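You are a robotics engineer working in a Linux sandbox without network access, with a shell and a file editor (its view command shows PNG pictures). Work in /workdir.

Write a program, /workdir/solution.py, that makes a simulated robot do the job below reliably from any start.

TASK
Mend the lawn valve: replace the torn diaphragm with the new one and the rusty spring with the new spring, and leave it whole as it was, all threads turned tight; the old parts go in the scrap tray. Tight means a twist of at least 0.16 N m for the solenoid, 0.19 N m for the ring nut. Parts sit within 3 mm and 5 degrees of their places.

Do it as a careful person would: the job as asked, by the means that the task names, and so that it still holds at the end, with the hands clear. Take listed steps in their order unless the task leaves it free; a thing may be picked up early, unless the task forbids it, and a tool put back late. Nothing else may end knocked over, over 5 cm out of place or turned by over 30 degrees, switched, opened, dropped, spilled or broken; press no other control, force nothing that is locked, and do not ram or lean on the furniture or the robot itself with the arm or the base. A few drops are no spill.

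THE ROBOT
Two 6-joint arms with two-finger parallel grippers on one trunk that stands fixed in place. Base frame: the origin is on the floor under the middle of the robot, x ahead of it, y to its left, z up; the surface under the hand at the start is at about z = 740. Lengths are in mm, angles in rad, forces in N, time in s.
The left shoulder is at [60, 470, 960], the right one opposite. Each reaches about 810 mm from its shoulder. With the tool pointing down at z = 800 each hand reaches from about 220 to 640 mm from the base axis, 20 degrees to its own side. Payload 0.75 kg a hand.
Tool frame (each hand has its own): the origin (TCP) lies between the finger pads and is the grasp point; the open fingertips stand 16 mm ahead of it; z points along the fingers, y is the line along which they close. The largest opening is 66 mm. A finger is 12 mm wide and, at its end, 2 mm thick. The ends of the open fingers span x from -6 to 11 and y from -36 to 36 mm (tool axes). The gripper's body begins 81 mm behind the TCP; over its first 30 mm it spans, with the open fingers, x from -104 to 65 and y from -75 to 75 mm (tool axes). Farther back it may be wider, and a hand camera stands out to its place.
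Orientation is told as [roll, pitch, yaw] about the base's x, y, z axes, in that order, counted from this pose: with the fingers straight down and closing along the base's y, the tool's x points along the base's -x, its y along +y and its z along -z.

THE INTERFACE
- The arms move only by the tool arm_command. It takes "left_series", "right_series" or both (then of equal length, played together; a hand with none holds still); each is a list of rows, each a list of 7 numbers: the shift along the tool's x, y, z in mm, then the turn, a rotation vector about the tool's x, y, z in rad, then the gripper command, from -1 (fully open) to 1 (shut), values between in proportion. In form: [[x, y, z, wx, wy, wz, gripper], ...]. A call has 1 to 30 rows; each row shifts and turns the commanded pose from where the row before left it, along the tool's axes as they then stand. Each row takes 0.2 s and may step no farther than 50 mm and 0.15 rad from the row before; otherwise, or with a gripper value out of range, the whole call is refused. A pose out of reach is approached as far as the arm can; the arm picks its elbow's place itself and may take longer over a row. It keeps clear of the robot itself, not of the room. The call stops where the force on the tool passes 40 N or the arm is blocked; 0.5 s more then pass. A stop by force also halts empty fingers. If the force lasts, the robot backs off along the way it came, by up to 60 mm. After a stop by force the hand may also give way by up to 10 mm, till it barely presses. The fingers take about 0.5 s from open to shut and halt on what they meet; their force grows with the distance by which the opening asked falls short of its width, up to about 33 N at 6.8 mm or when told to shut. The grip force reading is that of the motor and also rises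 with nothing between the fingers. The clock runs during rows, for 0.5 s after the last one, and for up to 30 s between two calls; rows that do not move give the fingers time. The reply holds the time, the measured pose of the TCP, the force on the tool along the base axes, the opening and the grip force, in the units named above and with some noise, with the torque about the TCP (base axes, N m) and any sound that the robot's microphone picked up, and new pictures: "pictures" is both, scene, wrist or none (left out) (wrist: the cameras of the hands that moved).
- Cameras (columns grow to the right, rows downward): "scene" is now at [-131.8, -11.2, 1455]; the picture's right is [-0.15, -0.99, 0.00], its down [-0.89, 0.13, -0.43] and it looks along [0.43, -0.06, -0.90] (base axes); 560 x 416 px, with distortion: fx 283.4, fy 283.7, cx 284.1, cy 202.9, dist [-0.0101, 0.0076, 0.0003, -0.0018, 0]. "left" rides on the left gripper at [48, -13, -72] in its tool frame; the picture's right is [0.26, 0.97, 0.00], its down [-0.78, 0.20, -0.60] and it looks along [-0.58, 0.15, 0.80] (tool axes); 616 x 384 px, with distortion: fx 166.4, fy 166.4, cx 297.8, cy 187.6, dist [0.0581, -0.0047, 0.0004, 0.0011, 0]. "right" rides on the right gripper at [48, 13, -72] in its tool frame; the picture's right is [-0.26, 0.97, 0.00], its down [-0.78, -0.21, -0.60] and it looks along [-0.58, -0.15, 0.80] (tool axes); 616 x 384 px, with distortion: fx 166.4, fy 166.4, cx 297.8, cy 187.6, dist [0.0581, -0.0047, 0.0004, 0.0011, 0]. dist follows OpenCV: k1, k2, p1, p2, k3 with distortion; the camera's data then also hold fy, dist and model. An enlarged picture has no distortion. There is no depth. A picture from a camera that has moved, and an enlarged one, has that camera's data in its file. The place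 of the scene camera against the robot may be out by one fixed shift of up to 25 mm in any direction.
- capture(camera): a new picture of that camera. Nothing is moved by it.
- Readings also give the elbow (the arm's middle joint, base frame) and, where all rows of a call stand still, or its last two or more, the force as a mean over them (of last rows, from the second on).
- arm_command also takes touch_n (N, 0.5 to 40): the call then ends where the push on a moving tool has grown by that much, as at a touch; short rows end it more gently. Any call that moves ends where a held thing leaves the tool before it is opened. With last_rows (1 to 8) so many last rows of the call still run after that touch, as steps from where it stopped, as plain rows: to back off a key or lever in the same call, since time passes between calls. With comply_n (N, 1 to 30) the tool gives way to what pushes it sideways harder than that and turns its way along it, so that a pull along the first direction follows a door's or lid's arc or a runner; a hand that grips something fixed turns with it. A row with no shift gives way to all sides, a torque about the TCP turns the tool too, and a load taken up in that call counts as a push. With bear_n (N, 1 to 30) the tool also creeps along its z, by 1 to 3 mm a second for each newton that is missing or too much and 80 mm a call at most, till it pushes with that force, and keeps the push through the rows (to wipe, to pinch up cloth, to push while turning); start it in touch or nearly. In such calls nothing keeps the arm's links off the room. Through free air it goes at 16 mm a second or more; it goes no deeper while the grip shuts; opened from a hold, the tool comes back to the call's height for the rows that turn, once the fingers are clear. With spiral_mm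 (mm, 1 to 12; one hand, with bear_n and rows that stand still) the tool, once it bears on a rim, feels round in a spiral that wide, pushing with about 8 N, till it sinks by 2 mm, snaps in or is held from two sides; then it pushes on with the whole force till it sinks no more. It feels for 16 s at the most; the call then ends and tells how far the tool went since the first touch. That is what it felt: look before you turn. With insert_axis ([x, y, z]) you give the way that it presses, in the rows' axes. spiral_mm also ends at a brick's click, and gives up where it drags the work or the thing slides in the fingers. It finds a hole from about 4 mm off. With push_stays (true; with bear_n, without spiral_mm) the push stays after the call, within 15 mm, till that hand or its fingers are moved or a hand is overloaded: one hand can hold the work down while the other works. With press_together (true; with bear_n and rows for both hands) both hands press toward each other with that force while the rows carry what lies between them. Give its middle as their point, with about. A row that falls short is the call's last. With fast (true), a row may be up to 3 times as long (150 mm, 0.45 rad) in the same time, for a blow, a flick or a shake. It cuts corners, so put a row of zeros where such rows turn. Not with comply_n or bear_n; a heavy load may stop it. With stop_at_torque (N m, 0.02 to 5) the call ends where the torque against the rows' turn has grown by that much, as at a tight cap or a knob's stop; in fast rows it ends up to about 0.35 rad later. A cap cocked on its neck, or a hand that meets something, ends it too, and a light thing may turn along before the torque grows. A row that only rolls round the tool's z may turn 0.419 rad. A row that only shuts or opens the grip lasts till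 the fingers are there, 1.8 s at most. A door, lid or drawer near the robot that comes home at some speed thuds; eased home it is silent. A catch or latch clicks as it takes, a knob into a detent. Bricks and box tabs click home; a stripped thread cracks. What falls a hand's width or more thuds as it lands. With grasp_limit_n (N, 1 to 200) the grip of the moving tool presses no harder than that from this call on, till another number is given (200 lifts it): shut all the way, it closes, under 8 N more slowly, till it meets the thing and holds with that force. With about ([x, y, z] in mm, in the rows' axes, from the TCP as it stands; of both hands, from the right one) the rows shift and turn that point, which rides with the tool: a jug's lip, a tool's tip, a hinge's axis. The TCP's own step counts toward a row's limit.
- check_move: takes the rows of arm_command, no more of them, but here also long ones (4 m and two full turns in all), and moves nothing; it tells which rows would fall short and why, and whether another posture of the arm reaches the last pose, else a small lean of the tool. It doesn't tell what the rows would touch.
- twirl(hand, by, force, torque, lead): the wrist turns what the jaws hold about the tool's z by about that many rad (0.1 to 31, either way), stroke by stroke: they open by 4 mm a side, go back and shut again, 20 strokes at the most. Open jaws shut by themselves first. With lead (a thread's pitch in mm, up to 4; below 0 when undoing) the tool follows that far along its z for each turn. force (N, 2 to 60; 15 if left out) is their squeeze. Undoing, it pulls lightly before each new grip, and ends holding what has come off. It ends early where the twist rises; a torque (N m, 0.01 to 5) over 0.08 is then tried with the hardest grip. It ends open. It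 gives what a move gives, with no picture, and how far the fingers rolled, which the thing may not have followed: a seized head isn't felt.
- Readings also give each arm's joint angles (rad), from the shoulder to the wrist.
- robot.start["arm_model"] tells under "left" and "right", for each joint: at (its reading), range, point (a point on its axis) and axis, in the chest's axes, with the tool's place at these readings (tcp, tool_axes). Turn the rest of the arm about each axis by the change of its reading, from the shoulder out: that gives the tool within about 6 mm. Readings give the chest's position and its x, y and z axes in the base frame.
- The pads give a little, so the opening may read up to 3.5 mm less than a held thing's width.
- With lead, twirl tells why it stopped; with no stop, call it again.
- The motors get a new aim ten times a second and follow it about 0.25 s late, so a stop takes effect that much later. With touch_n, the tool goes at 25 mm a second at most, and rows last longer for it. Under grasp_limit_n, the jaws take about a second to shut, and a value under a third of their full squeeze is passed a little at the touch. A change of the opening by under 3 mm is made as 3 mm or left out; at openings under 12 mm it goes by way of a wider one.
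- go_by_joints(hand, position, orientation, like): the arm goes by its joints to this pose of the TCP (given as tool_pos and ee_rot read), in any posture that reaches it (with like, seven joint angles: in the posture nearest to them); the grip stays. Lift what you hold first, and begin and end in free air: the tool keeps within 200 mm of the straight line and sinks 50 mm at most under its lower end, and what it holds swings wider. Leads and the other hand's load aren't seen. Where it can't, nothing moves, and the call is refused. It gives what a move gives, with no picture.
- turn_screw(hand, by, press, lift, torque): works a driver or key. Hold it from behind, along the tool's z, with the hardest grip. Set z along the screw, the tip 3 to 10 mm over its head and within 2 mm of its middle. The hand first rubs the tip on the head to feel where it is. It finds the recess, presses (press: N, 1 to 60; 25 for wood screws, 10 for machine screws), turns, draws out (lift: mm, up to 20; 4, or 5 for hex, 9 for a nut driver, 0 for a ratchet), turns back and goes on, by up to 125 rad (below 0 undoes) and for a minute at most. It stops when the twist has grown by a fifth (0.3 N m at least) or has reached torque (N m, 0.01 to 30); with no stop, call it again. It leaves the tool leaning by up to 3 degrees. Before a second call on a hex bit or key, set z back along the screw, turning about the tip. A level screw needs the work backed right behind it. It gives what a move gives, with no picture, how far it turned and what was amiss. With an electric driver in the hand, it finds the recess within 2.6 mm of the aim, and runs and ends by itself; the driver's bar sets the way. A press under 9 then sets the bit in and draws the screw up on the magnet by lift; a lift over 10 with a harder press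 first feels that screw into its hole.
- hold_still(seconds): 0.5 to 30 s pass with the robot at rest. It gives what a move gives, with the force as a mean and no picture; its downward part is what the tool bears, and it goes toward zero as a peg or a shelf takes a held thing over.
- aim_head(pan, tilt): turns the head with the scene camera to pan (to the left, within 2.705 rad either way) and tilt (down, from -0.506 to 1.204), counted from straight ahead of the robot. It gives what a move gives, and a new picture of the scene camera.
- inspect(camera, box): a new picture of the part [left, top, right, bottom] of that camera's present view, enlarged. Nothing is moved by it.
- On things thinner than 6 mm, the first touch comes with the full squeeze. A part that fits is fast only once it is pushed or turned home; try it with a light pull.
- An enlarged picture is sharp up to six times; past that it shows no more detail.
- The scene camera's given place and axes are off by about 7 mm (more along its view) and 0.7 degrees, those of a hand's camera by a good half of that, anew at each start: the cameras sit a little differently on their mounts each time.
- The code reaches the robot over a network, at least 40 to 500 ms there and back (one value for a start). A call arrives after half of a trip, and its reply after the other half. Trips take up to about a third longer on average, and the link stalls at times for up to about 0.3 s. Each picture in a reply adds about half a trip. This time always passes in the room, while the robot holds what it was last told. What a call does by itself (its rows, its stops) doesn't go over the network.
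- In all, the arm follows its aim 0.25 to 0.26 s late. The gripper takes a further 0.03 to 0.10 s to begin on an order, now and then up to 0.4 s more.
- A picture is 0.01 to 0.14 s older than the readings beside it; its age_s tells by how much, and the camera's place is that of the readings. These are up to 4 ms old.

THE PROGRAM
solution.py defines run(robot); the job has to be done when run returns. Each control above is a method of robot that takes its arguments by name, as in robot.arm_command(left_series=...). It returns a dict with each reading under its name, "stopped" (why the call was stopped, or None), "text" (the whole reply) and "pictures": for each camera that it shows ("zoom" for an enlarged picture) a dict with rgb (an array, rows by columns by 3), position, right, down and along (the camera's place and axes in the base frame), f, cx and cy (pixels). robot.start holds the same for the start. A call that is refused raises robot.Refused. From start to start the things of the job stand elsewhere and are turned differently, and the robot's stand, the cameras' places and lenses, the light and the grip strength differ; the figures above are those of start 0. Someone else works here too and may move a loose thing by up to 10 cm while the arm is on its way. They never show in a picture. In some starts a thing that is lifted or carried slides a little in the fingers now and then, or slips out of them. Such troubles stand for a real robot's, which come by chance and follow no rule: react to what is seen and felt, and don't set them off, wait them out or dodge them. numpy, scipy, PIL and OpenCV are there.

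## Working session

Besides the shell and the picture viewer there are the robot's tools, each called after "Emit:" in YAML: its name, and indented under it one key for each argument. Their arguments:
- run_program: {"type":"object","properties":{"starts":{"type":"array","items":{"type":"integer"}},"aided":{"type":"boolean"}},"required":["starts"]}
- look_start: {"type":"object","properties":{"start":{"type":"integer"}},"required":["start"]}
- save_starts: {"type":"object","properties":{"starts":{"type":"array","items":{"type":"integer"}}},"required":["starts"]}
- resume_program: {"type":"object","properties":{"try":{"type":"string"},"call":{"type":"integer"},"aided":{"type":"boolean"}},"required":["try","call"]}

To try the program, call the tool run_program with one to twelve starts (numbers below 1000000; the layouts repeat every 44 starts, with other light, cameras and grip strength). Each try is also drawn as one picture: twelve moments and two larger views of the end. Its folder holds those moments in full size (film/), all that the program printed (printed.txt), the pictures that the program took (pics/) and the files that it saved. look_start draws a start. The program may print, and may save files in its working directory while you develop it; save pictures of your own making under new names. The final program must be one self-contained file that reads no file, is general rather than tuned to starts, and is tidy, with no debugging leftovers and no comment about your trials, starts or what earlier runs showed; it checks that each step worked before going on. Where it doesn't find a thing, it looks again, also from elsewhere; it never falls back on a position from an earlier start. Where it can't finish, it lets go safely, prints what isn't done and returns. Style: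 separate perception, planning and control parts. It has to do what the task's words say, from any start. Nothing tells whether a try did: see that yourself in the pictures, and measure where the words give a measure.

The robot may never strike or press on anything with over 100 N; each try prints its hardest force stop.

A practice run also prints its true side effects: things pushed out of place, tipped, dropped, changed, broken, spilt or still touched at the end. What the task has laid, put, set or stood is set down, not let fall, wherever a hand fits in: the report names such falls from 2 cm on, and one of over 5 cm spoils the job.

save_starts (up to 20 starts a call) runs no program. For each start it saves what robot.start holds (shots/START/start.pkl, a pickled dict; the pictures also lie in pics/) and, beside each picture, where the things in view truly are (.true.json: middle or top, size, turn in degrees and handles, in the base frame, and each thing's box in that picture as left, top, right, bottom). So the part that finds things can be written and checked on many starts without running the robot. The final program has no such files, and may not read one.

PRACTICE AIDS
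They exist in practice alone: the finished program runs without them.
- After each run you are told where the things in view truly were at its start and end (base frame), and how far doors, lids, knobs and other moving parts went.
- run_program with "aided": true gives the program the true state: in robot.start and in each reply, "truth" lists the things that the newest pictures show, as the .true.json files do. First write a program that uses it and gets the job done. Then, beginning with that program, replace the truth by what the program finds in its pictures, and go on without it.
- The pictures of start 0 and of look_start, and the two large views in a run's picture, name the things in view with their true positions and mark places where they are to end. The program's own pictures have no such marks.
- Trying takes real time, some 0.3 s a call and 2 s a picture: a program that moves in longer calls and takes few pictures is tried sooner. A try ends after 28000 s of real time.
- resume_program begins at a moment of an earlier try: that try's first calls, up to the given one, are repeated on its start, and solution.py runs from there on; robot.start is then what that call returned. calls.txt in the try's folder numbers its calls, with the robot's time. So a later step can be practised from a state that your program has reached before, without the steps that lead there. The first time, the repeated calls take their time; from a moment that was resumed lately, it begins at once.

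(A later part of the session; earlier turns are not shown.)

```bash
cd /workdir; ls -R runs/005_start0; cat runs/005_start0/calls.txt; head -c 5000 runs/005_start0/printed.txt
```

```text
runs/005_start0:
calls.txt
film
film.png
pics
printed.txt
solution.py
z_spares.png
z_valve.png
z_valve2.png

runs/005_start0/film:
00_0s.png
01_0s.png
02_4s.png
03_4s.png
04_4s.png
05_4s.png
06_6s.png
07_6s.png
08_6s.png
09_6s.png
10_7s.png
11_7s.png

runs/005_start0/pics:
000_left.json
000_left.png
000_right.json
000_right.png
000_scene.json
000_scene.png
001_zoom.json
001_zoom.png
002_zoom.json
002_zoom.png
003_zoom.json
003_zoom.png
004_scene.json
004_scene.png
005_left.json
005_left.png
005_right.json
005_right.png
005_scene.json
005_scene.png
1 0.3 s inspect
2 1.1 s inspect
3 1.9 s inspect
4 3.9 s aim_head
5 6.1 s arm_command
<class 'list'>
[{'name': 'lawn valve body', 'centre': [305.0, -13.0, 775.0], 'size': [200.0, 110.0, 70.0], 'yaw': -59.0, 'tilt': 0, 'foot_top_z': [740.0, 810.0]}, {'name': 'new diaphragm', 'centre': [427.0, 162.0, 750.0], 'size': [44.0, 44.0, 19.0], 'yaw': 12.0, 'tilt': 0, 'foot_top_z': [740.0, 759.0]}, {'name': 'new spring', 'centre': [284.0, 215.0, 760.0], 'size': [20.0, 19.0, 23.0], 'yaw': -118.0, 'tilt': 0, 'foot_top_z': [749.0, 772.0]}, {'name': 'valve bonnet', 'centre': [305.0, -13.0, 823.0], 'size': [49.0, 49.0, 38.0], 'yaw': -59.0, 'tilt': 0, 'foot_top_z': [804.0, 842.0]}, {'name': 'solenoid', 'centre': [305.0, -13.0, 856.0], 'size': [28.0, 28.0, 43.0], 'yaw': -59.0, 'tilt': 0, 'foot_top_z': [834.0, 877.0]}, {'name': 'ring nut', 'centre': [305.0, -13.0, 810.0], 'size': [60.0, 60.0, 20.0], 'yaw': -59.0, 'tilt': 0, 'foot_top_z': [800.0, 820.0]}, {'name': 'scrap', 'top': [379.0, -317.0, 744.0], 'size': [144.0, 104.0], 'yaw': -100.0}, {'name': 'scrap tray',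 'centre': [379.0, -317.0, 754.0], 'size': [150.0, 110.0, 28.0], 'yaw': -100.0, 'tilt': 0, 'foot_top_z': [740.0, 768.0]}, {'name': 'diffuser', 'centre': [210.0, -200.0, 752.0], 'size': [51.0, 51.0, 24.0], 'yaw': -79.0, 'tilt': 0, 'foot_top_z': [740.0, 764.0]}, {'name': 'valve spares board', 'centre': [304.0, 281.0, 744.0], 'size': [170.0, 120.0, 9.0], 'yaw': -77.0, 'tilt': 0, 'foot_top_z': [740.0, 749.0]}, {'name': 'leaflet', 'centre': [667.0, -93.0, 873.0], 'size': [420.0, 193.0, 265.0], 'yaw': -90.0, 'tilt': 0, 'foot_top_z': [740.0, 1005.0]}, {'name': 'diffuser', 'centre': [410.0, -520.0, 752.0], 'size': [51.0, 51.0, 24.0], 'yaw': -4.0, 'tilt': 0, 'foot_top_z': [740.0, 764.0]}]
valve {'position': array([-131.8,  -11.3, 1455. ]), 'right': array([-0.148, -0.989,  0.   ]), 'down': array([-0.8906,  0.1333, -0.4349]), 'along': array([ 0.4301, -0.0644, -0.9005]), 'f': 1378.5, 'cx': 372.4, 'cy': 427.6, 'age_s': 0.045, 'rgb': (414, 560, 3)}
valve2 {'position': array([-131.8,  -11.3, 1455. ]), 'right': array([-0.1481, -0.989 ,  0.    ]), 'down': array([-0.8906,  0.1333, -0.4349]), 'along': array([ 0.4301, -0.0644, -0.9005]), 'f': 2604.7, 'cx': 431.8, 'cy': 669.5, 'age_s': 0.037, 'rgb': (414, 560, 3)}
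spares {'position': array([-131.8,  -11.3, 1455. ]), 'right': array([-0.1481, -0.989 ,  0.    ]), 'down': array([-0.8906,  0.1333, -0.4349]), 'along': array([ 0.4301, -0.0644, -0.9005]), 'f': 1302.3, 'cx': 792.6, 'cy': 357.9, 'age_s': 0.026, 'rgb': (414, 560, 3)}
time: 3.9
left_tool_pos: [272.3, 100.2, 1066.8]
left_ee_rot: [0.019, 0.009, -0.003]
left_contact_force: [1.1, -0.3, 0.6]
left_moment: [0.03, 0.06, 0.01]
left_gripper_width: 66.0
left_grip_force: 0.0
left_joint angles: [1.051, 0.251, 0.0, 1.216, -0.002, 1.693, 1.045]
left_elbow: [126.0, 355.0, 1235.9]
right_tool_pos: [354.2, -223.1, 1063.7]
right_ee_rot: [-0.012, 0.012, 0.002]
right_contact_force: [1.6, 2.3, 2.1]
right_moment: [0.01, 0.06, 0.0]
right_gripper_width: 66.0
right_grip_force: 0.0
right_joint angles: [0.698, 0.096, 0.0, 1.44, 0.0, 1.623, 0.696]
right_elbow: [127.1, -413.9, 1253.0]
chest position: [-0.0, -0.0, 960.1]
chest axes: [[1.0, 0.0, 0.0], [0.0, 1.0, 0.0], [0.0, 0.0, 1.0]]
head pan, tilt: [-0.099, 0.7]
time: 6.1
left_tool_pos: [273.2, 322.6, 1071.8]
left_ee_rot: [0.007, 0.009, -0.002]
left_contact_force: [4.3, -3.3, 2.1]
left_moment: [-0.04, -0.02, 0.07]
left_gripper_width: 66.0
left_grip_force: 0.1
left_joint angles: [0.606, -0.321, 0.0, 1.866, -0.002, 1.609, 0.604]
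left_elbow: [28.0, 492.0, 1262.9]
right_tool_pos: [255.5, -446.3, 1068.7]
right_ee_rot: [-0.002, 0.003, 0.0]
right_contact_force: [4.0, 0.3, 2.7]
right_moment: [-0.01, -0.08, -0.08]
right_gripper_width: 66.0
right_grip_force: 0.0
right_joint angles: [0.12, -0.534, 0.0, 2.039, 0.0, 1.642, 0.12]
right_elbow: [-41.0, -481.9, 1249.0]
left joints allow a turn about the tool's z of: [3.665, -2.443]
right joints allow a turn about the tool's z of: [2.793, -3.142]
chest position: [-0.0, -0.0, 960.1]
chest axes: [[1.0, 0.0, 0.0], [0.0, 1.0, 0.0], [0.0, 0.0, 1.0]]
head pan, tilt: [-0.099, 0.698]
[{'name': 'lawn valve body', 'centre': [305.0, -13.0, 775.0], 'size': [200.0, 110.0, 70.0], 'yaw': -59.0, 'tilt': 0, 'foot_top_z': [740.0, 810.0]}, {'name': 'new diaphragm', 'centre': [427.0, 162.0, 750.0], 'size': [44.0, 44.0, 19.0], 'yaw': 12.0, 'tilt': 0, 'foot_top_z': [740.0, 759.0]}, {'name': 'new spring', 'centre': [284.0, 215.0, 760.0], 'size': [20.0, 19.0, 23.0], 'yaw': -118.0, 'tilt': 0, 'foot_top_z': [749.0, 772.0]}, {'name': 'valve bonnet', 'centre': [305.0, -13.0, 823.0], 'size': [49.0, 49.0, 38.0], 'yaw': -59.0, 'tilt': 0, 'foot_top_z': [804.0, 842.0]}, {'name': 'solenoid', 'centre': [305.0, -13.0, 856.0], 'size': [28.0, 28.0, 43.0], 'yaw': -59.0, 'tilt': 0, 'foot_top_z': [834.0, 877.0]}, {'name': 'ring nut', 'centre': [305.0, -13.0, 810.0], 'size': [60.0, 60.0, 20.0], 'yaw': -59.0, 'tilt': 0, 'foot_top_z': [800.0, 820.0]}, {'name': 'scrap', 'top': [379.0, -317.0, 744.0], 'size': [144.0, 104.0], 'yaw': -100.0}, {'name': 'valve spa
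```

View /workdir/runs/005_start0/film.png

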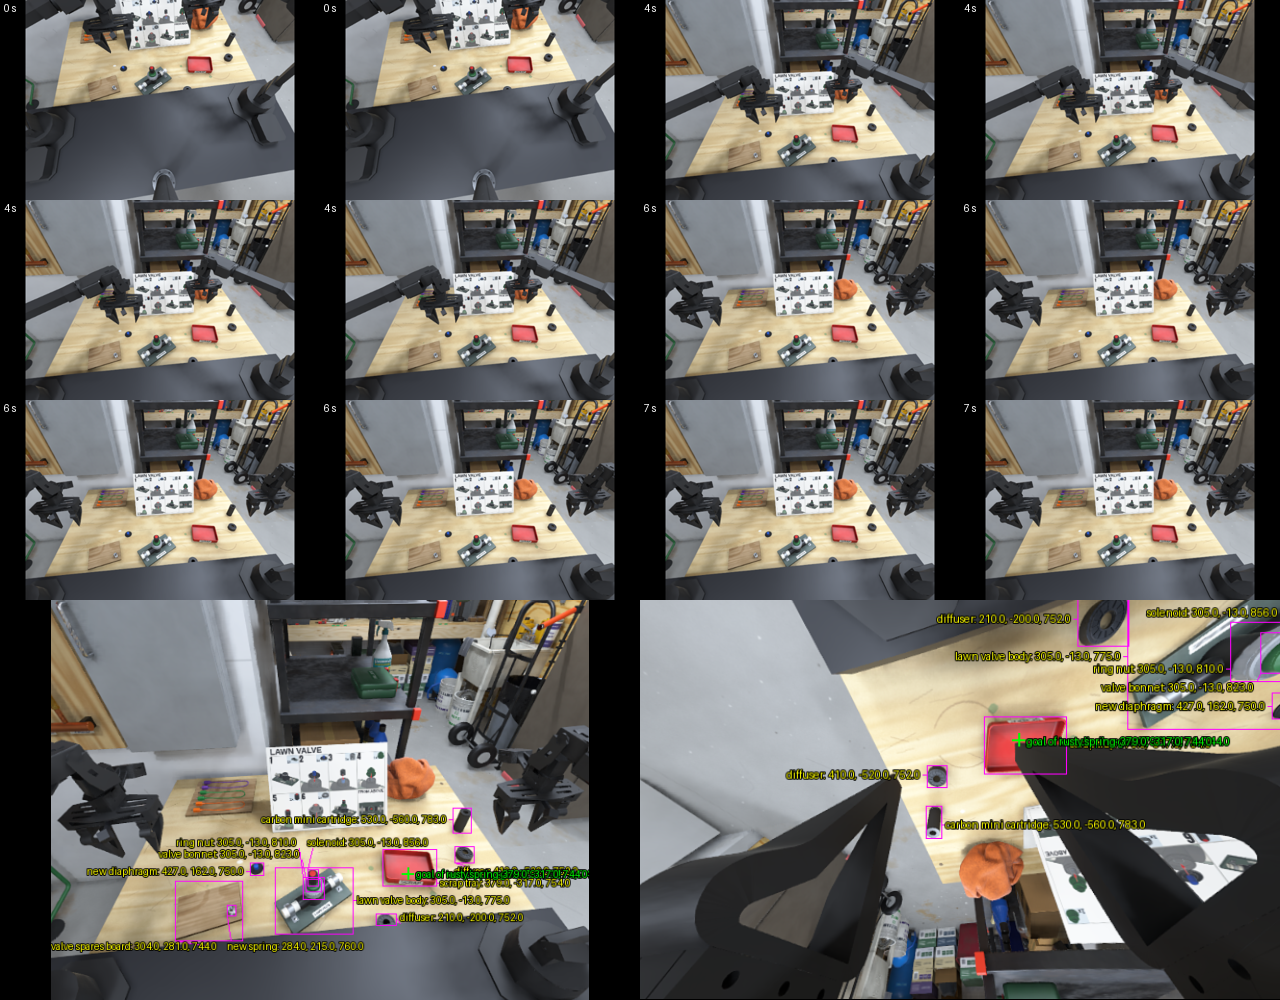

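View /workdir/runs/005_start0/z_valve.png

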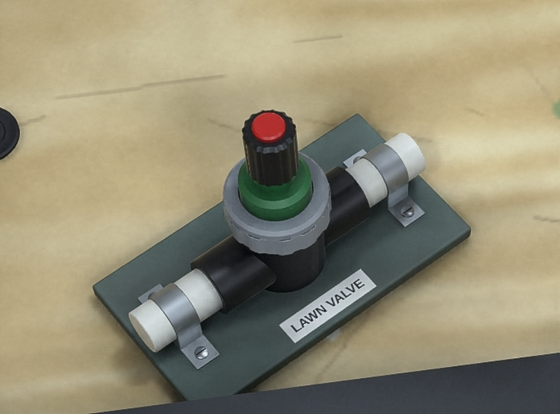

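View /workdir/runs/005_start0/z_valve2.png

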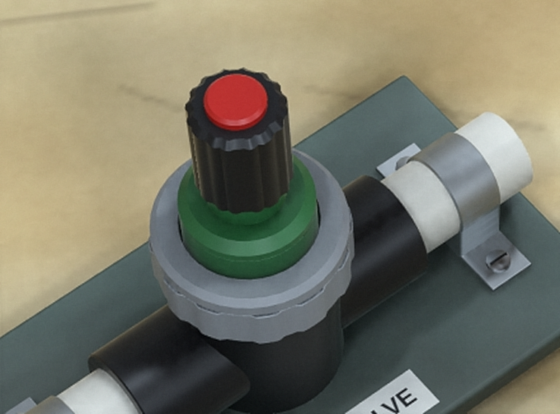

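View /workdir/runs/005_start0/z_spares.png

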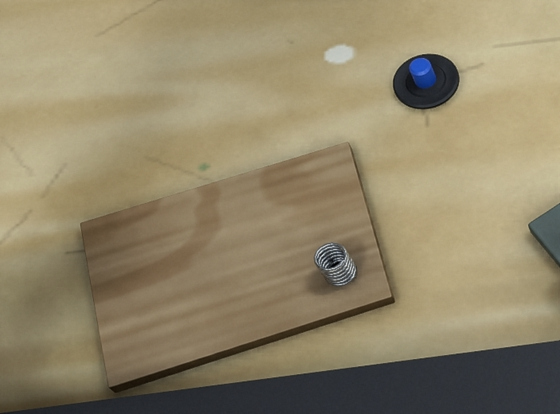

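View /workdir/runs/005_start0/pics/005_scene.png

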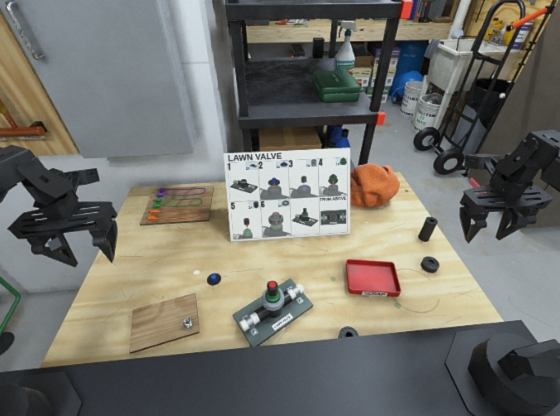

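```bash
cd /workdir; cat > solution.py <<'EOF'
import numpy as np, pickle
from PIL import Image
def run(robot):
    def insp(name, box, cam='scene'):
        r = robot.inspect(camera=cam, box=box)
        p = r['pictures']['zoom']
        print(name, {k:(v if k!='rgb' else v.shape) for k,v in p.items()})
        Image.fromarray(p['rgb']).save(f'z_{name}.png')
    l,t,rr,b=222,148,354,244
    insp('leaf',[l,t,rr,b])
    mx,my=(l+rr)//2,(t+b)//2+3
    insp('leaf1',[l,t,mx+3,my+3]); insp('leaf2',[mx-3,t,rr,my+3]); insp('leaf3',[l,my-3,mx+3,b]); insp('leaf4',[mx-3,my-3,rr,b])
    insp('spring',[175,310,200,335]); insp('dia',[200,268,226,290])
EOF
```

```text
(no output)
```

Emit:
resume_program:
  try: "runs/005_start0"
  call: 5

```text
start 0: the program ran to its end; ended at 12 s after 7 calls; force stops 0; side effects: none; picture: runs/006_start0/film.png
truly, at the start (base frame, mm): lawn valve body middle [305.0, -13.0, 775.0], turned -59.0 degrees; new diaphragm middle [427.0, 162.0, 750.0], turned 12.0 degrees; new spring middle [284.0, 215.0, 760.0], turned -118.0 degrees; valve bonnet middle [305.0, -13.0, 823.0], turned -59.0 degrees; solenoid middle [305.0, -13.0, 856.0], turned -59.0 degrees; ring nut middle [305.0, -13.0, 810.0], turned -59.0 degrees; scrap top [379.0, -317.0, 744.0], turned -100.0 degrees; scrap tray middle [379.0, -317.0, 754.0], turned -100.0 degrees; diffuser middle [210.0, -200.0, 752.0], turned -79.0 degrees; valve spares board middle [304.0, 281.0, 744.0], turned -77.0 degrees; leaflet middle [667.0, -93.0, 873.0], turned -90.0 degrees; diffuser middle [410.0, -520.0, 752.0], turned -4.0 degrees
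truly, at the end (base frame, mm): lawn valve body middle [305.0, -13.0, 775.0], turned -59.0 degrees; new diaphragm middle [427.0, 162.0, 750.0], turned 12.0 degrees; new spring middle [284.0, 215.0, 760.0], turned -118.0 degrees; valve bonnet middle [305.0, -13.0, 823.0], turned -59.0 degrees; solenoid middle [305.0, -13.0, 856.0], turned -59.0 degrees; ring nut middle [305.0, -13.0, 810.0], turned -59.0 degrees; scrap top [379.0, -317.0, 744.0], turned -100.0 degrees; valve spares board middle [304.0, 281.0, 744.0], turned -77.0 degrees; diffuser middle [410.0, -520.0, 752.0], turned -4.0 degrees; scrap tray middle [379.0, -317.0, 754.0], turned -100.0 degrees; diffuser middle [210.0, -200.0, 752.0], turned -79.0 degrees; carbon mini cartridge middle [530.0, -560.0, 783.0], turned 10.0 degrees
leaf {'position': array([ -97.2,  -11. , 1494.9]), 'right': array([-0.0999, -0.995 ,  0.    ]), 'down': array([-0.6402,  0.0643, -0.7655]), 'along': array([ 0.7617, -0.0765, -0.6435]), 'f': 1200.5, 'cx': 262.9, 'cy': 236.1, 'age_s': 0.032, 'rgb': (414, 560, 3)}
leaf1 {'position': array([ -97.2,  -11. , 1494.9]), 'right': array([-0.0999, -0.995 ,  0.    ]), 'down': array([-0.6402,  0.0643, -0.7655]), 'along': array([ 0.7617, -0.0765, -0.6435]), 'f': 2172.5, 'cx': 491.2, 'cy': 420.5, 'age_s': 0.028, 'rgb': (414, 560, 3)}
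leaf2 {'position': array([ -97.2,  -11. , 1494.9]), 'right': array([-0.0999, -0.995 ,  0.    ]), 'down': array([-0.6402,  0.0643, -0.7655]), 'along': array([ 0.7617, -0.0765, -0.6435]), 'f': 2169.3, 'cx': 8.1, 'cy': 420.5, 'age_s': 0.017, 'rgb': (414, 560, 3)}
leaf3 {'position': array([ -97.2,  -11. , 1494.9]), 'right': array([-0.0999, -0.995 ,  0.    ]), 'down': array([-0.6402,  0.0643, -0.7655]), 'along': array([ 0.7617, -0.0765, -0.6435]), 'f': 2301.5, 'cx': 504.1, 'cy': 68.1, 'age_s': 0.023, 'rgb': (414, 560, 3)}
leaf4 {'position': array([ -97.2,  -11. , 1494.9]), 'right': array([-0.0999, -0.995 ,  0.    ]), 'down': array([-0.6402,  0.0643, -0.7655]), 'along': array([ 0.7617, -0.0765, -0.6435]), 'f': 2295.9, 'cx': -7.5, 'cy': 68.1, 'age_s': 0.026, 'rgb': (414, 560, 3)}
spring {'position': array([ -97.2,  -11. , 1494.9]), 'right': array([-0.0999, -0.995 ,  0.    ]), 'down': array([-0.6402,  0.0643, -0.7655]), 'along': array([ 0.7617, -0.0765, -0.6435]), 'f': 4351.9, 'cx': 1762.0, 'cy': -1628.6, 'age_s': 0.031, 'rgb': (414, 560, 3)}
dia {'position': array([ -97.2,  -11. , 1494.9]), 'right': array([-0.0999, -0.995 ,  0.    ]), 'down': array([-0.6402,  0.0643, -0.7655]), 'along': array([ 0.7617, -0.0765, -0.6435]), 'f': 4351.9, 'cx': 1370.6, 'cy': -960.4, 'age_s': 0.047, 'rgb': (414, 560, 3)}
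```

```bash
cd /workdir; cat > mont.py <<'EOF'
import sys
from PIL import Image
def mont(files,out,cols=2,scale=1.0):
    ims=[Image.open(f).convert('RGB') if isinstance(f,str) else Image.fromarray(f) for f in files]
    ims=[i.resize((int(i.width*scale),int(i.height*scale)),Image.LANCZOS) for i in ims]
    w=max(i.width for i in ims);h=max(i.height for i in ims)
    rows=(len(ims)+cols-1)//cols
    M=Image.new('RGB',(w*cols,h*rows))
    for k,i in enumerate(ims): M.paste(i,((k%cols)*w,(k//cols)*h))
    M.save(out)
if __name__=='__main__':
    mont(sys.argv[4:],sys.argv[1],int(sys.argv[2]),float(sys.argv[3]))
EOF
python3 mont.py view/a.png 2 1.3 runs/006_start0/z_leaf[1-4].png;  python3 mont.py view/b.png 2 1 runs/006_start0/z_spring.png runs/006_start0/z_dia.png
```

```text
(no output)
```

View /workdir/view/a.png

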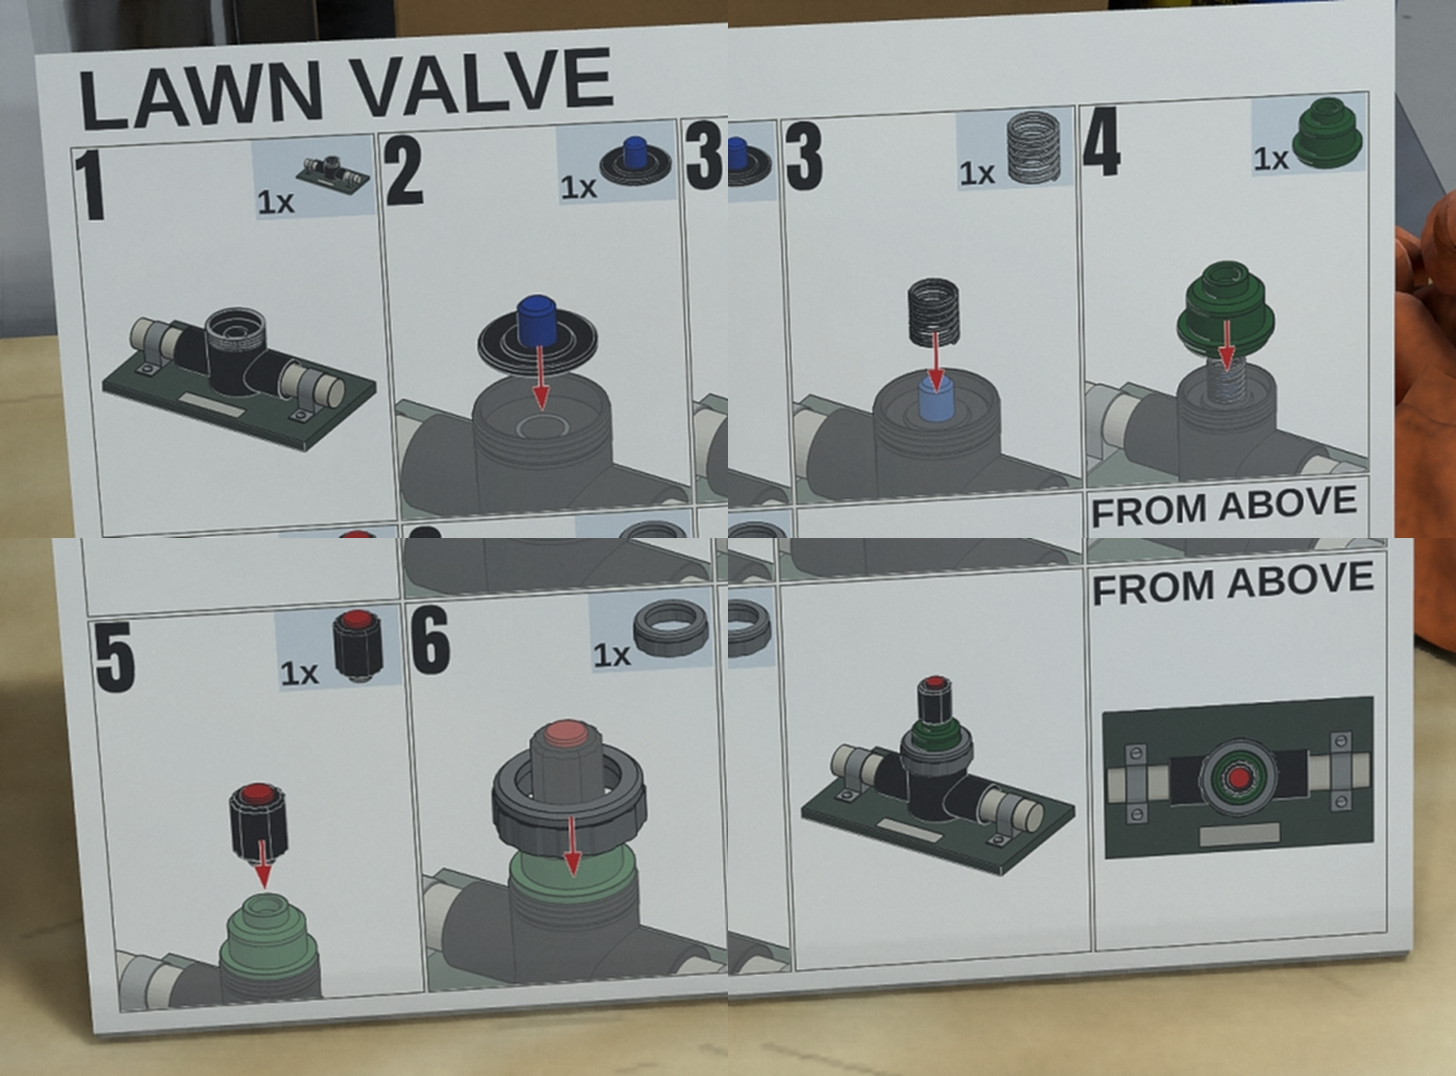

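View /workdir/view/b.png

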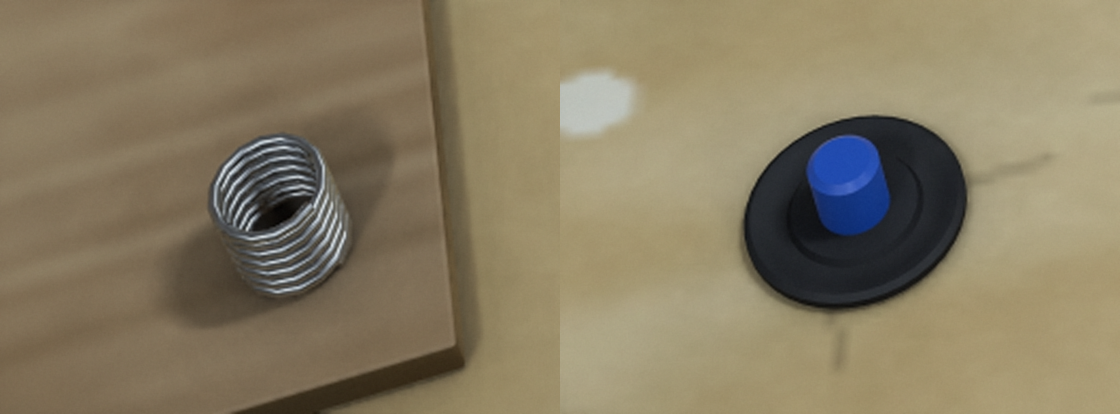

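```bash
cd /workdir; python3 - <<'EOF'
import pickle, numpy as np
from mont import mont
ims=[pickle.load(open(f'shots/{s}/start.pkl','rb'))['pictures']['scene']['rgb'] for s in [2,5,7,11,17,24,30,35,39,44,45,46]]
mont(ims,'view/a.png',3,0.9)
for s in [0,1,2,5,17,35,44,45]:
    st=pickle.load(open(f'shots/{s}/start.pkl','rb'))
    for h in ('left','right'):
        m=st['arm_model'][h]; P=np.array(m['point']); 
        print(s,h,P[0],P[1],'upper',np.linalg.norm(P[3]-P[1]).round(1),'fore',np.linalg.norm(P[5]-P[3]).round(1),'hand',np.linalg.norm(np.array(m['tcp'])-P[5]).round(1), st['chest position'])
    print({k:(round(p['f'],1),p['cx'],p['cy'],p['rgb'].shape,p['dist']) for k,p in st['pictures'].items()})
EOF
```

```text
0 left [ 60.  470.  -48.1] [ 60. 470.   0.] upper 305.8 fore 300.1 hand 199.7 [-0.0, -0.0, 960.1]
0 right [  60. -470.  -48.] [  60. -470.    0.] upper 305.9 fore 299.9 hand 199.7 [-0.0, -0.0, 960.1]
{'scene': (283.4, 284.1, 202.9, (416, 560, 3), array([-0.0101,  0.0076,  0.0003, -0.0018,  0.    ])), 'right': (166.4, 297.8, 187.6, (384, 616, 3), array([ 0.0581, -0.0047,  0.0004,  0.0011,  0.    ])), 'left': (166.4, 297.8, 187.6, (384, 616, 3), array([ 0.0581, -0.0047,  0.0004,  0.0011,  0.    ]))}
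1 left [ 60.  470.  -48.1] [ 60. 470.   0.] upper 305.8 fore 300.0 hand 199.7 [-0.1, -0.1, 960.1]
1 right [  60.  -470.   -48.1] [  60. -470.    0.] upper 305.9 fore 299.9 hand 199.7 [-0.1, -0.1, 960.1]
{'scene': (273.3, 284.1, 202.9, (416, 560, 3), array([-0.0101,  0.0076,  0.0003, -0.0018,  0.    ])), 'right': (166.4, 297.8, 187.6, (384, 616, 3), array([ 0.0581, -0.0047,  0.0004,  0.0011,  0.    ])), 'left': (166.4, 297.8, 187.6, (384, 616, 3), array([ 0.0581, -0.0047,  0.0004,  0.0011,  0.    ]))}
2 left [ 60.  470.  -48.1] [ 60. 470.   0.] upper 305.9 fore 300.0 hand 199.7 [0.1, 0.1, 960.1]
2 right [  60. -470.  -48.] [  60. -470.    0.] upper 305.8 fore 300.0 hand 199.8 [0.1, 0.1, 960.1]
{'scene': (301.0, 284.1, 202.9, (416, 560, 3), array([-0.0101,  0.0076,  0.0003, -0.0018,  0.    ])), 'right': (166.4, 297.8, 187.6, (384, 616, 3), array([ 0.0581, -0.0047,  0.0004,  0.0011,  0.    ])), 'left': (166.4, 297.8, 187.6, (384, 616, 3), array([ 0.0581, -0.0047,  0.0004,  0.0011,  0.    ]))}
5 left [ 60.  470.  -48.1] [ 60. 470.   0.] upper 305.8 fore 300.0 hand 199.8 [-0.1, -0.1, 959.9]
5 right [  60. -470.  -48.] [  60. -470.    0.] upper 305.8 fore 300.1 hand 199.8 [-0.1, -0.1, 959.9]
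{'scene': (235.8, 284.1, 202.9, (416, 560, 3), array([-0.0101,  0.0076,  0.0003, -0.0018,  0.    ])), 'right': (166.4, 297.8, 187.6, (384, 616, 3), array([ 0.0581, -0.0047,  0.0004,  0.0011,  0.    ])), 'left': (166.4, 297.8, 187.6, (384, 616, 3), array([ 0.0581, -0.0047,  0.0004,  0.0011,  0.    ]))}
17 left [ 60.  470.  -48.1] [ 60. 470.   0.] upper 305.8 fore 300.1 hand 199.7 [0.1, 0.1, 959.9]
17 right [  60.  -470.   -48.1] [  60. -470.    0.] upper 305.8 fore 300.0 hand 199.8 [0.1, 0.1, 959.9]
{'scene': (254.0, 284.1, 202.9, (416, 560, 3), array([-0.0101,  0.0076,  0.0003, -0.0018,  0.    ])), 'right': (166.4, 297.8, 187.6, (384, 616, 3), array([ 0.0581, -0.0047,  0.0004,  0.0011,  0.    ])), 'left': (166.4, 297.8, 187.6, (384, 616, 3), array([ 0.0581, -0.0047,  0.0004,  0.0011,  0.    ]))}
35 left [ 60.  470.  -48.1] [ 60. 470.   0.] upper 305.9 fore 300.0 hand 199.7 [-0.1, 0.0, 959.8]
35 right [  60. -470.  -48.] [  60. -470.    0.] upper 305.8 fore 300.0 hand 199.7 [-0.1, 0.0, 959.8]
{'scene': (237.4, 284.1, 202.9, (416, 560, 3), array([-0.0101,  0.0076,  0.0003, -0.0018,  0.    ])), 'right': (166.4, 297.8, 187.6, (384, 616, 3), array([ 0.0581, -0.0047,  0.0004,  0.0011,  0.    ])), 'left': (166.4, 297.8, 187.6, (384, 616, 3), array([ 0.0581, -0.0047,  0.0004,  0.0011,  0.    ]))}
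44 left [ 60.  470.  -48.1] [ 60. 470.   0.] upper 305.8 fore 300.0 hand 199.7 [0.0, 0.0, 960.1]
44 right [  60. -470.  -48.] [  60. -470.    0.] upper 305.9 fore 299.9 hand 199.7 [0.0, 0.0, 960.1]
{'scene': (218.0, 284.1, 202.9, (416, 560, 3), array([-0.0101,  0.0076,  0.0003, -0.0018,  0.    ])), 'right': (166.4, 297.8, 187.6, (384, 616, 3), array([ 0.0581, -0.0047,  0.0004,  0.0011,  0.    ])), 'left': (166.4, 297.8, 187.6, (384, 616, 3), array([ 0.0581, -0.0047,  0.0004,  0.0011,  0.    ]))}
45 left [ 60. 470. -48.] [ 60. 470.   0.] upper 305.8 fore 300.0 hand 199.7 [-0.1, -0.1, 960.0]
45 right [  60.  -470.   -48.1] [  60. -470.    0.] upper 305.8 fore 300.0 hand 199.7 [-0.1, -0.1, 960.0]
{'scene': (217.5, 284.1, 202.9, (416, 560, 3), array([-0.0101,  0.0076,  0.0003, -0.0018,  0.    ])), 'right': (166.4, 297.8, 187.6, (384, 616, 3), array([ 0.0581, -0.0047,  0.0004,  0.0011,  0.    ])), 'left': (166.4, 297.8, 187.6, (384, 616, 3), array([ 0.0581, -0.0047,  0.0004,  0.0011,  0.    ]))}
```

View /workdir/view/a.png

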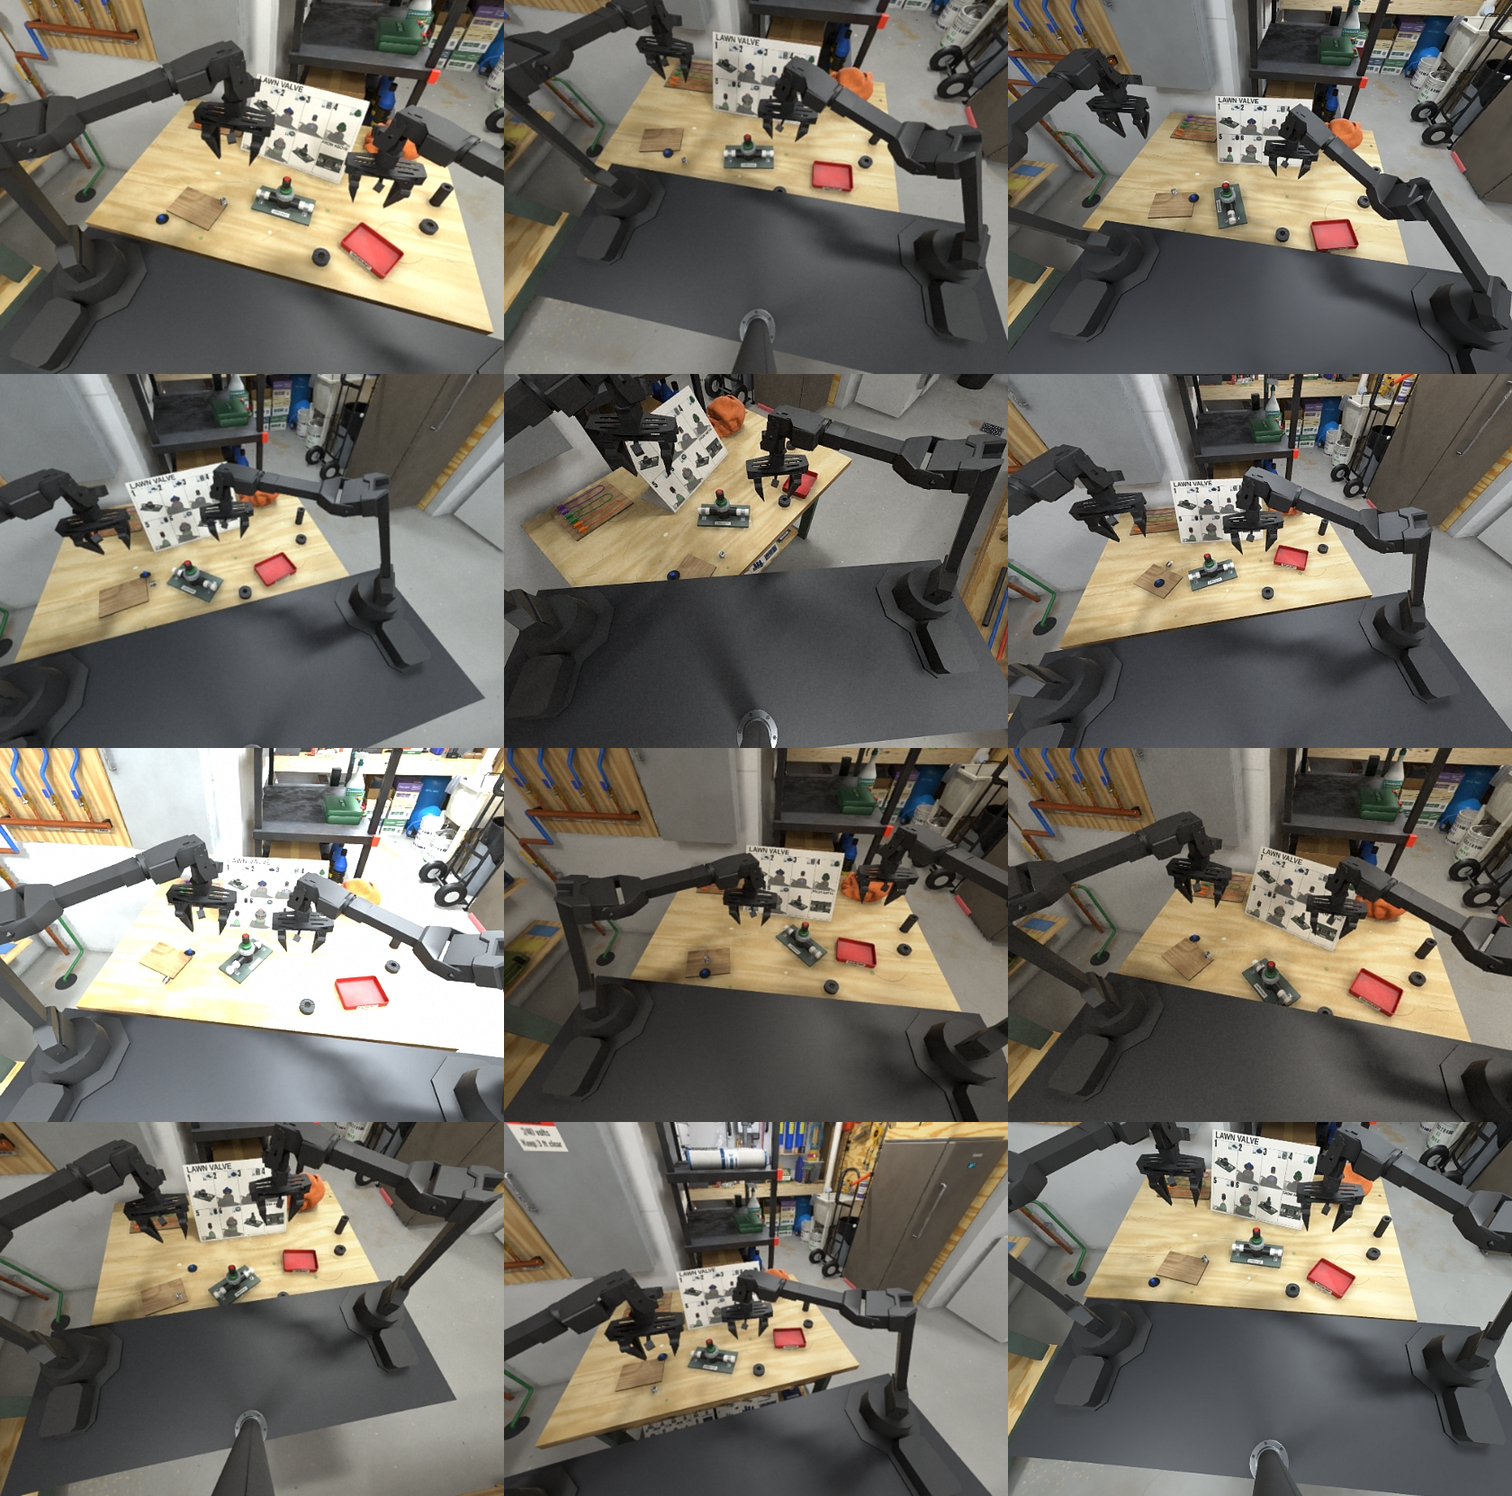

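```bash
cd /workdir; cat > truthlib.py <<'EOF'
import json,pickle,os,numpy as np
def things(s):
    th={}
    for c in ('scene','left','right'):
        for t in json.load(open(f'/workdir/shots/{s}/pics/000_{c}.true.json'))['things']:
            key=t['name']+(str(t.get('centre')) if t['name']=='diffuser' else '')
            th[key]=t
    return th
def start(s): return pickle.load(open(f'/workdir/shots/{s}/start.pkl','rb'))
EOF
python3 - <<'EOF'
from truthlib import *
L=np.array([60,470]);R=np.array([60,-470])
for s in range(44):
    th=things(s)
    if s==3: th=things(47)
    o=f'{s:2d} '
    for n,k in (('lawn valve body','V'),('scrap tray','T'),('new diaphragm','D'),('new spring','S')):
        c=np.array(th[n]['centre'][:2]); o+=f"{k} L{np.linalg.norm(c-L):4.0f} R{np.linalg.norm(c-R):4.0f} | "
    V=np.array(th['lawn valve body']['centre'][:2]);D=np.array(th['new diaphragm']['centre'][:2]);S=np.array(th['new spring']['centre'][:2])
    print(o, 'DS %.0f VD %.0f VS %.0f'%(np.linalg.norm(D-S),np.linalg.norm(D-V),np.linalg.norm(S-V)))
print(start(0)['arm_model']['left'])
EOF
```

```text
 0 V L 542 R 519 | T L 849 R 354 | D L 479 R 731 | S L 339 R 721 |  DS 153 VD 213 VS 229
 1 V L 595 R 643 | T L 914 R 454 | D L 516 R 863 | S L 376 R 800 |  DS 154 VD 232 VS 249
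 2 V L 558 R 700 | T L 732 R 421 | D L 248 R 970 | S L 400 R 845 |  DS 206 VD 408 VS 207
 3 V L 528 R 542 | T L 797 R 276 | D L 244 R 749 | S L 206 R 855 |  DS 108 VD 285 VS 366
 4 V L 525 R 724 | T L 777 R 553 | D L 374 R1019 | S L 310 R 934 |  DS 95 VD 347 VS 297
 5 V L 435 R 681 | T L 708 R 381 | D L 244 R 979 | S L 234 R 896 |  DS 83 VD 335 VS 261
 6 V L 520 R 686 | T L 790 R 350 | D L 440 R 905 | S L 429 R 983 |  DS 83 VD 232 VS 315
 7 V L 388 R 760 | T L 693 R 364 | D L 320 R 904 | S L 322 R 995 |  DS 92 VD 153 VS 245
 8 V L 510 R 545 | T L 827 R 338 | D L 227 R 825 | S L 412 R 862 |  DS 198 VD 320 VS 317
 9 V L 522 R 545 | T L 878 R 317 | D L 423 R 852 | S L 517 R 775 |  DS 122 VD 307 VS 238
10 V L 597 R 571 | T L 780 R 305 | D L 475 R 833 | S L 436 R 963 |  DS 143 VD 275 VS 416
11 V L 494 R 629 | T L 767 R 352 | D L 440 R 840 | S L 408 R 791 |  DS 60 VD 211 VS 167
12 V L 418 R 731 | T L 738 R 335 | D L 245 R 847 | S L 317 R 899 |  DS 93 VD 186 VS 185
13 V L 464 R 688 | T L 727 R 390 | D L 474 R 904 | S L 344 R 868 |  DS 132 VD 218 VS 201
14 V L 440 R 667 | T L 791 R 383 | D L 274 R 777 | S L 425 R 835 |  DS 180 VD 170 VS 169
15 V L 578 R 586 | T L 914 R 296 | D L 429 R 698 | S L 380 R 756 |  DS 66 VD 162 VS 228
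16 V L 593 R 645 | T L 801 R 341 | D L 491 R 975 | S L 332 R 763 |  DS 265 VD 352 VS 266
17 V L 577 R 694 | T L 926 R 617 | D L 278 R 741 | S L 452 R 608 |  DS 177 VD 307 VS 184
18 V L 564 R 714 | T L 762 R 413 | D L 229 R 820 | S L 464 R 922 |  DS 264 VD 336 VS 237
19 V L 552 R 588 | T L 860 R 336 | D L 406 R 874 | S L 302 R 734 |  DS 200 VD 301 VS 251
20 V L 504 R 630 | T L 751 R 385 | D L 232 R 926 | S L 329 R 915 |  DS 99 VD 362 VS 312
21 V L 501 R 792 | T L 722 R 481 | D L 394 R 940 | S L 472 R1028 |  DS 103 VD 191 VS 249
22 V L 575 R 607 | T L 834 R 463 | D L 306 R 790 | S L 448 R 874 |  DS 174 VD 287 VS 286
23 V L 624 R 573 | T L 869 R 326 | D L 407 R 869 | S L 314 R 841 |  DS 99 VD 345 VS 368
24 V L 521 R 711 | T L 830 R 475 | D L 396 R 903 | S L 501 R 926 |  DS 106 VD 226 VS 218
25 V L 531 R 663 | T L 814 R 428 | D L 438 R 806 | S L 316 R 752 |  DS 150 VD 159 VS 215
26 V L 598 R 515 | T L 908 R 296 | D L 323 R 787 | S L 417 R 763 |  DS 94 VD 325 VS 268
27 V L 645 R 559 | T L 822 R 360 | D L 275 R 849 | S L 501 R 806 |  DS 228 VD 419 VS 273
28 V L 453 R 658 | T L 776 R 290 | D L 356 R 841 | S L 394 R 956 |  DS 119 VD 190 VS 300
29 V L 598 R 639 | T L 915 R 460 | D L 431 R 876 | S L 321 R 918 |  DS 122 VD 282 VS 377
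30 V L 550 R 732 | T L 818 R 374 | D L 452 R 929 | S L 307 R 914 |  DS 146 VD 226 VS 300
31 V L 559 R 618 | T L 802 R 435 | D L 272 R 749 | S L 221 R 875 |  DS 126 VD 288 VS 376
32 V L 518 R 628 | T L 724 R 420 | D L 226 R 910 | S L 371 R 834 |  DS 159 VD 362 VS 230
33 V L 493 R 566 | T L 868 R 396 | D L 240 R 818 | S L 352 R 723 |  DS 123 VD 289 VS 171
34 V L 545 R 691 | T L 769 R 433 | D L 299 R 752 | S L 309 R 945 |  DS 198 VD 247 VS 340
35 V L 683 R 540 | T L 864 R 395 | D L 284 R 771 | S L 324 R 794 |  DS 57 VD 409 VS 392
36 V L 575 R 691 | T L 879 R 367 | D L 531 R 873 | S L 323 R 805 |  DS 222 VD 189 VS 261
37 V L 590 R 628 | T L 787 R 430 | D L 260 R 877 | S L 452 R1048 |  DS 235 VD 378 VS 457
38 V L 537 R 672 | T L 843 R 359 | D L 378 R 832 | S L 477 R 923 |  DS 129 VD 209 VS 258
39 V L 441 R 605 | T L 784 R 336 | D L 374 R 978 | S L 319 R 868 |  DS 117 VD 373 VS 265
40 V L 393 R 732 | T L 701 R 385 | D L 259 R1007 | S L 386 R1014 |  DS 134 VD 303 VS 282
41 V L 572 R 645 | T L 755 R 302 | D L 318 R 907 | S L 312 R 805 |  DS 103 VD 346 VS 277
42 V L 446 R 624 | T L 810 R 373 | D L 214 R 867 | S L 344 R 757 |  DS 148 VD 280 VS 141
43 V L 608 R 594 | T L 911 R 329 | D L 516 R 738 | S L 492 R 999 |  DS 268 VD 159 VS 426
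{'at': [1.05051, 0.2515, 0.00017, 1.21667, 0.0007, 1.69402, 1.04563], 'range': [[-3.05433, 3.05433], [-1.81514, 1.22173], [0.0, 0.0], [0.03491, 3.10669], [-3.05433, 3.05433], [-1.8326, 2.19911], [-3.05433, 3.05433]], 'point': [[60.0, 470.0, -48.1], [60.0, 470.0, 0.0], [60.0, 470.0, 0.0], [125.8, 355.2, 275.7], [224.7, 182.6, 296.2], [274.2, 96.2, 306.4], [273.0, 98.1, 201.7]], 'axis': [[0.0, 0.0, -1.0], [0.8677, 0.4971, 0.0], [0.0, 0.0, 0.0], [0.8677, 0.4971, 0.0], [-0.4945, 0.8631, -0.1023], [0.8677, 0.4971, -0.0007], [0.0108, -0.0176, 0.9998]], 'slides': [False, False, False, False, False, False, False], 'tcp': [272.1, 99.8, 106.7], 'tool_axes': [[-0.9999, 0.0041, 0.0101], [0.0043, 0.9998, 0.0175], [-0.01, 0.0176, -0.9998]]}
```

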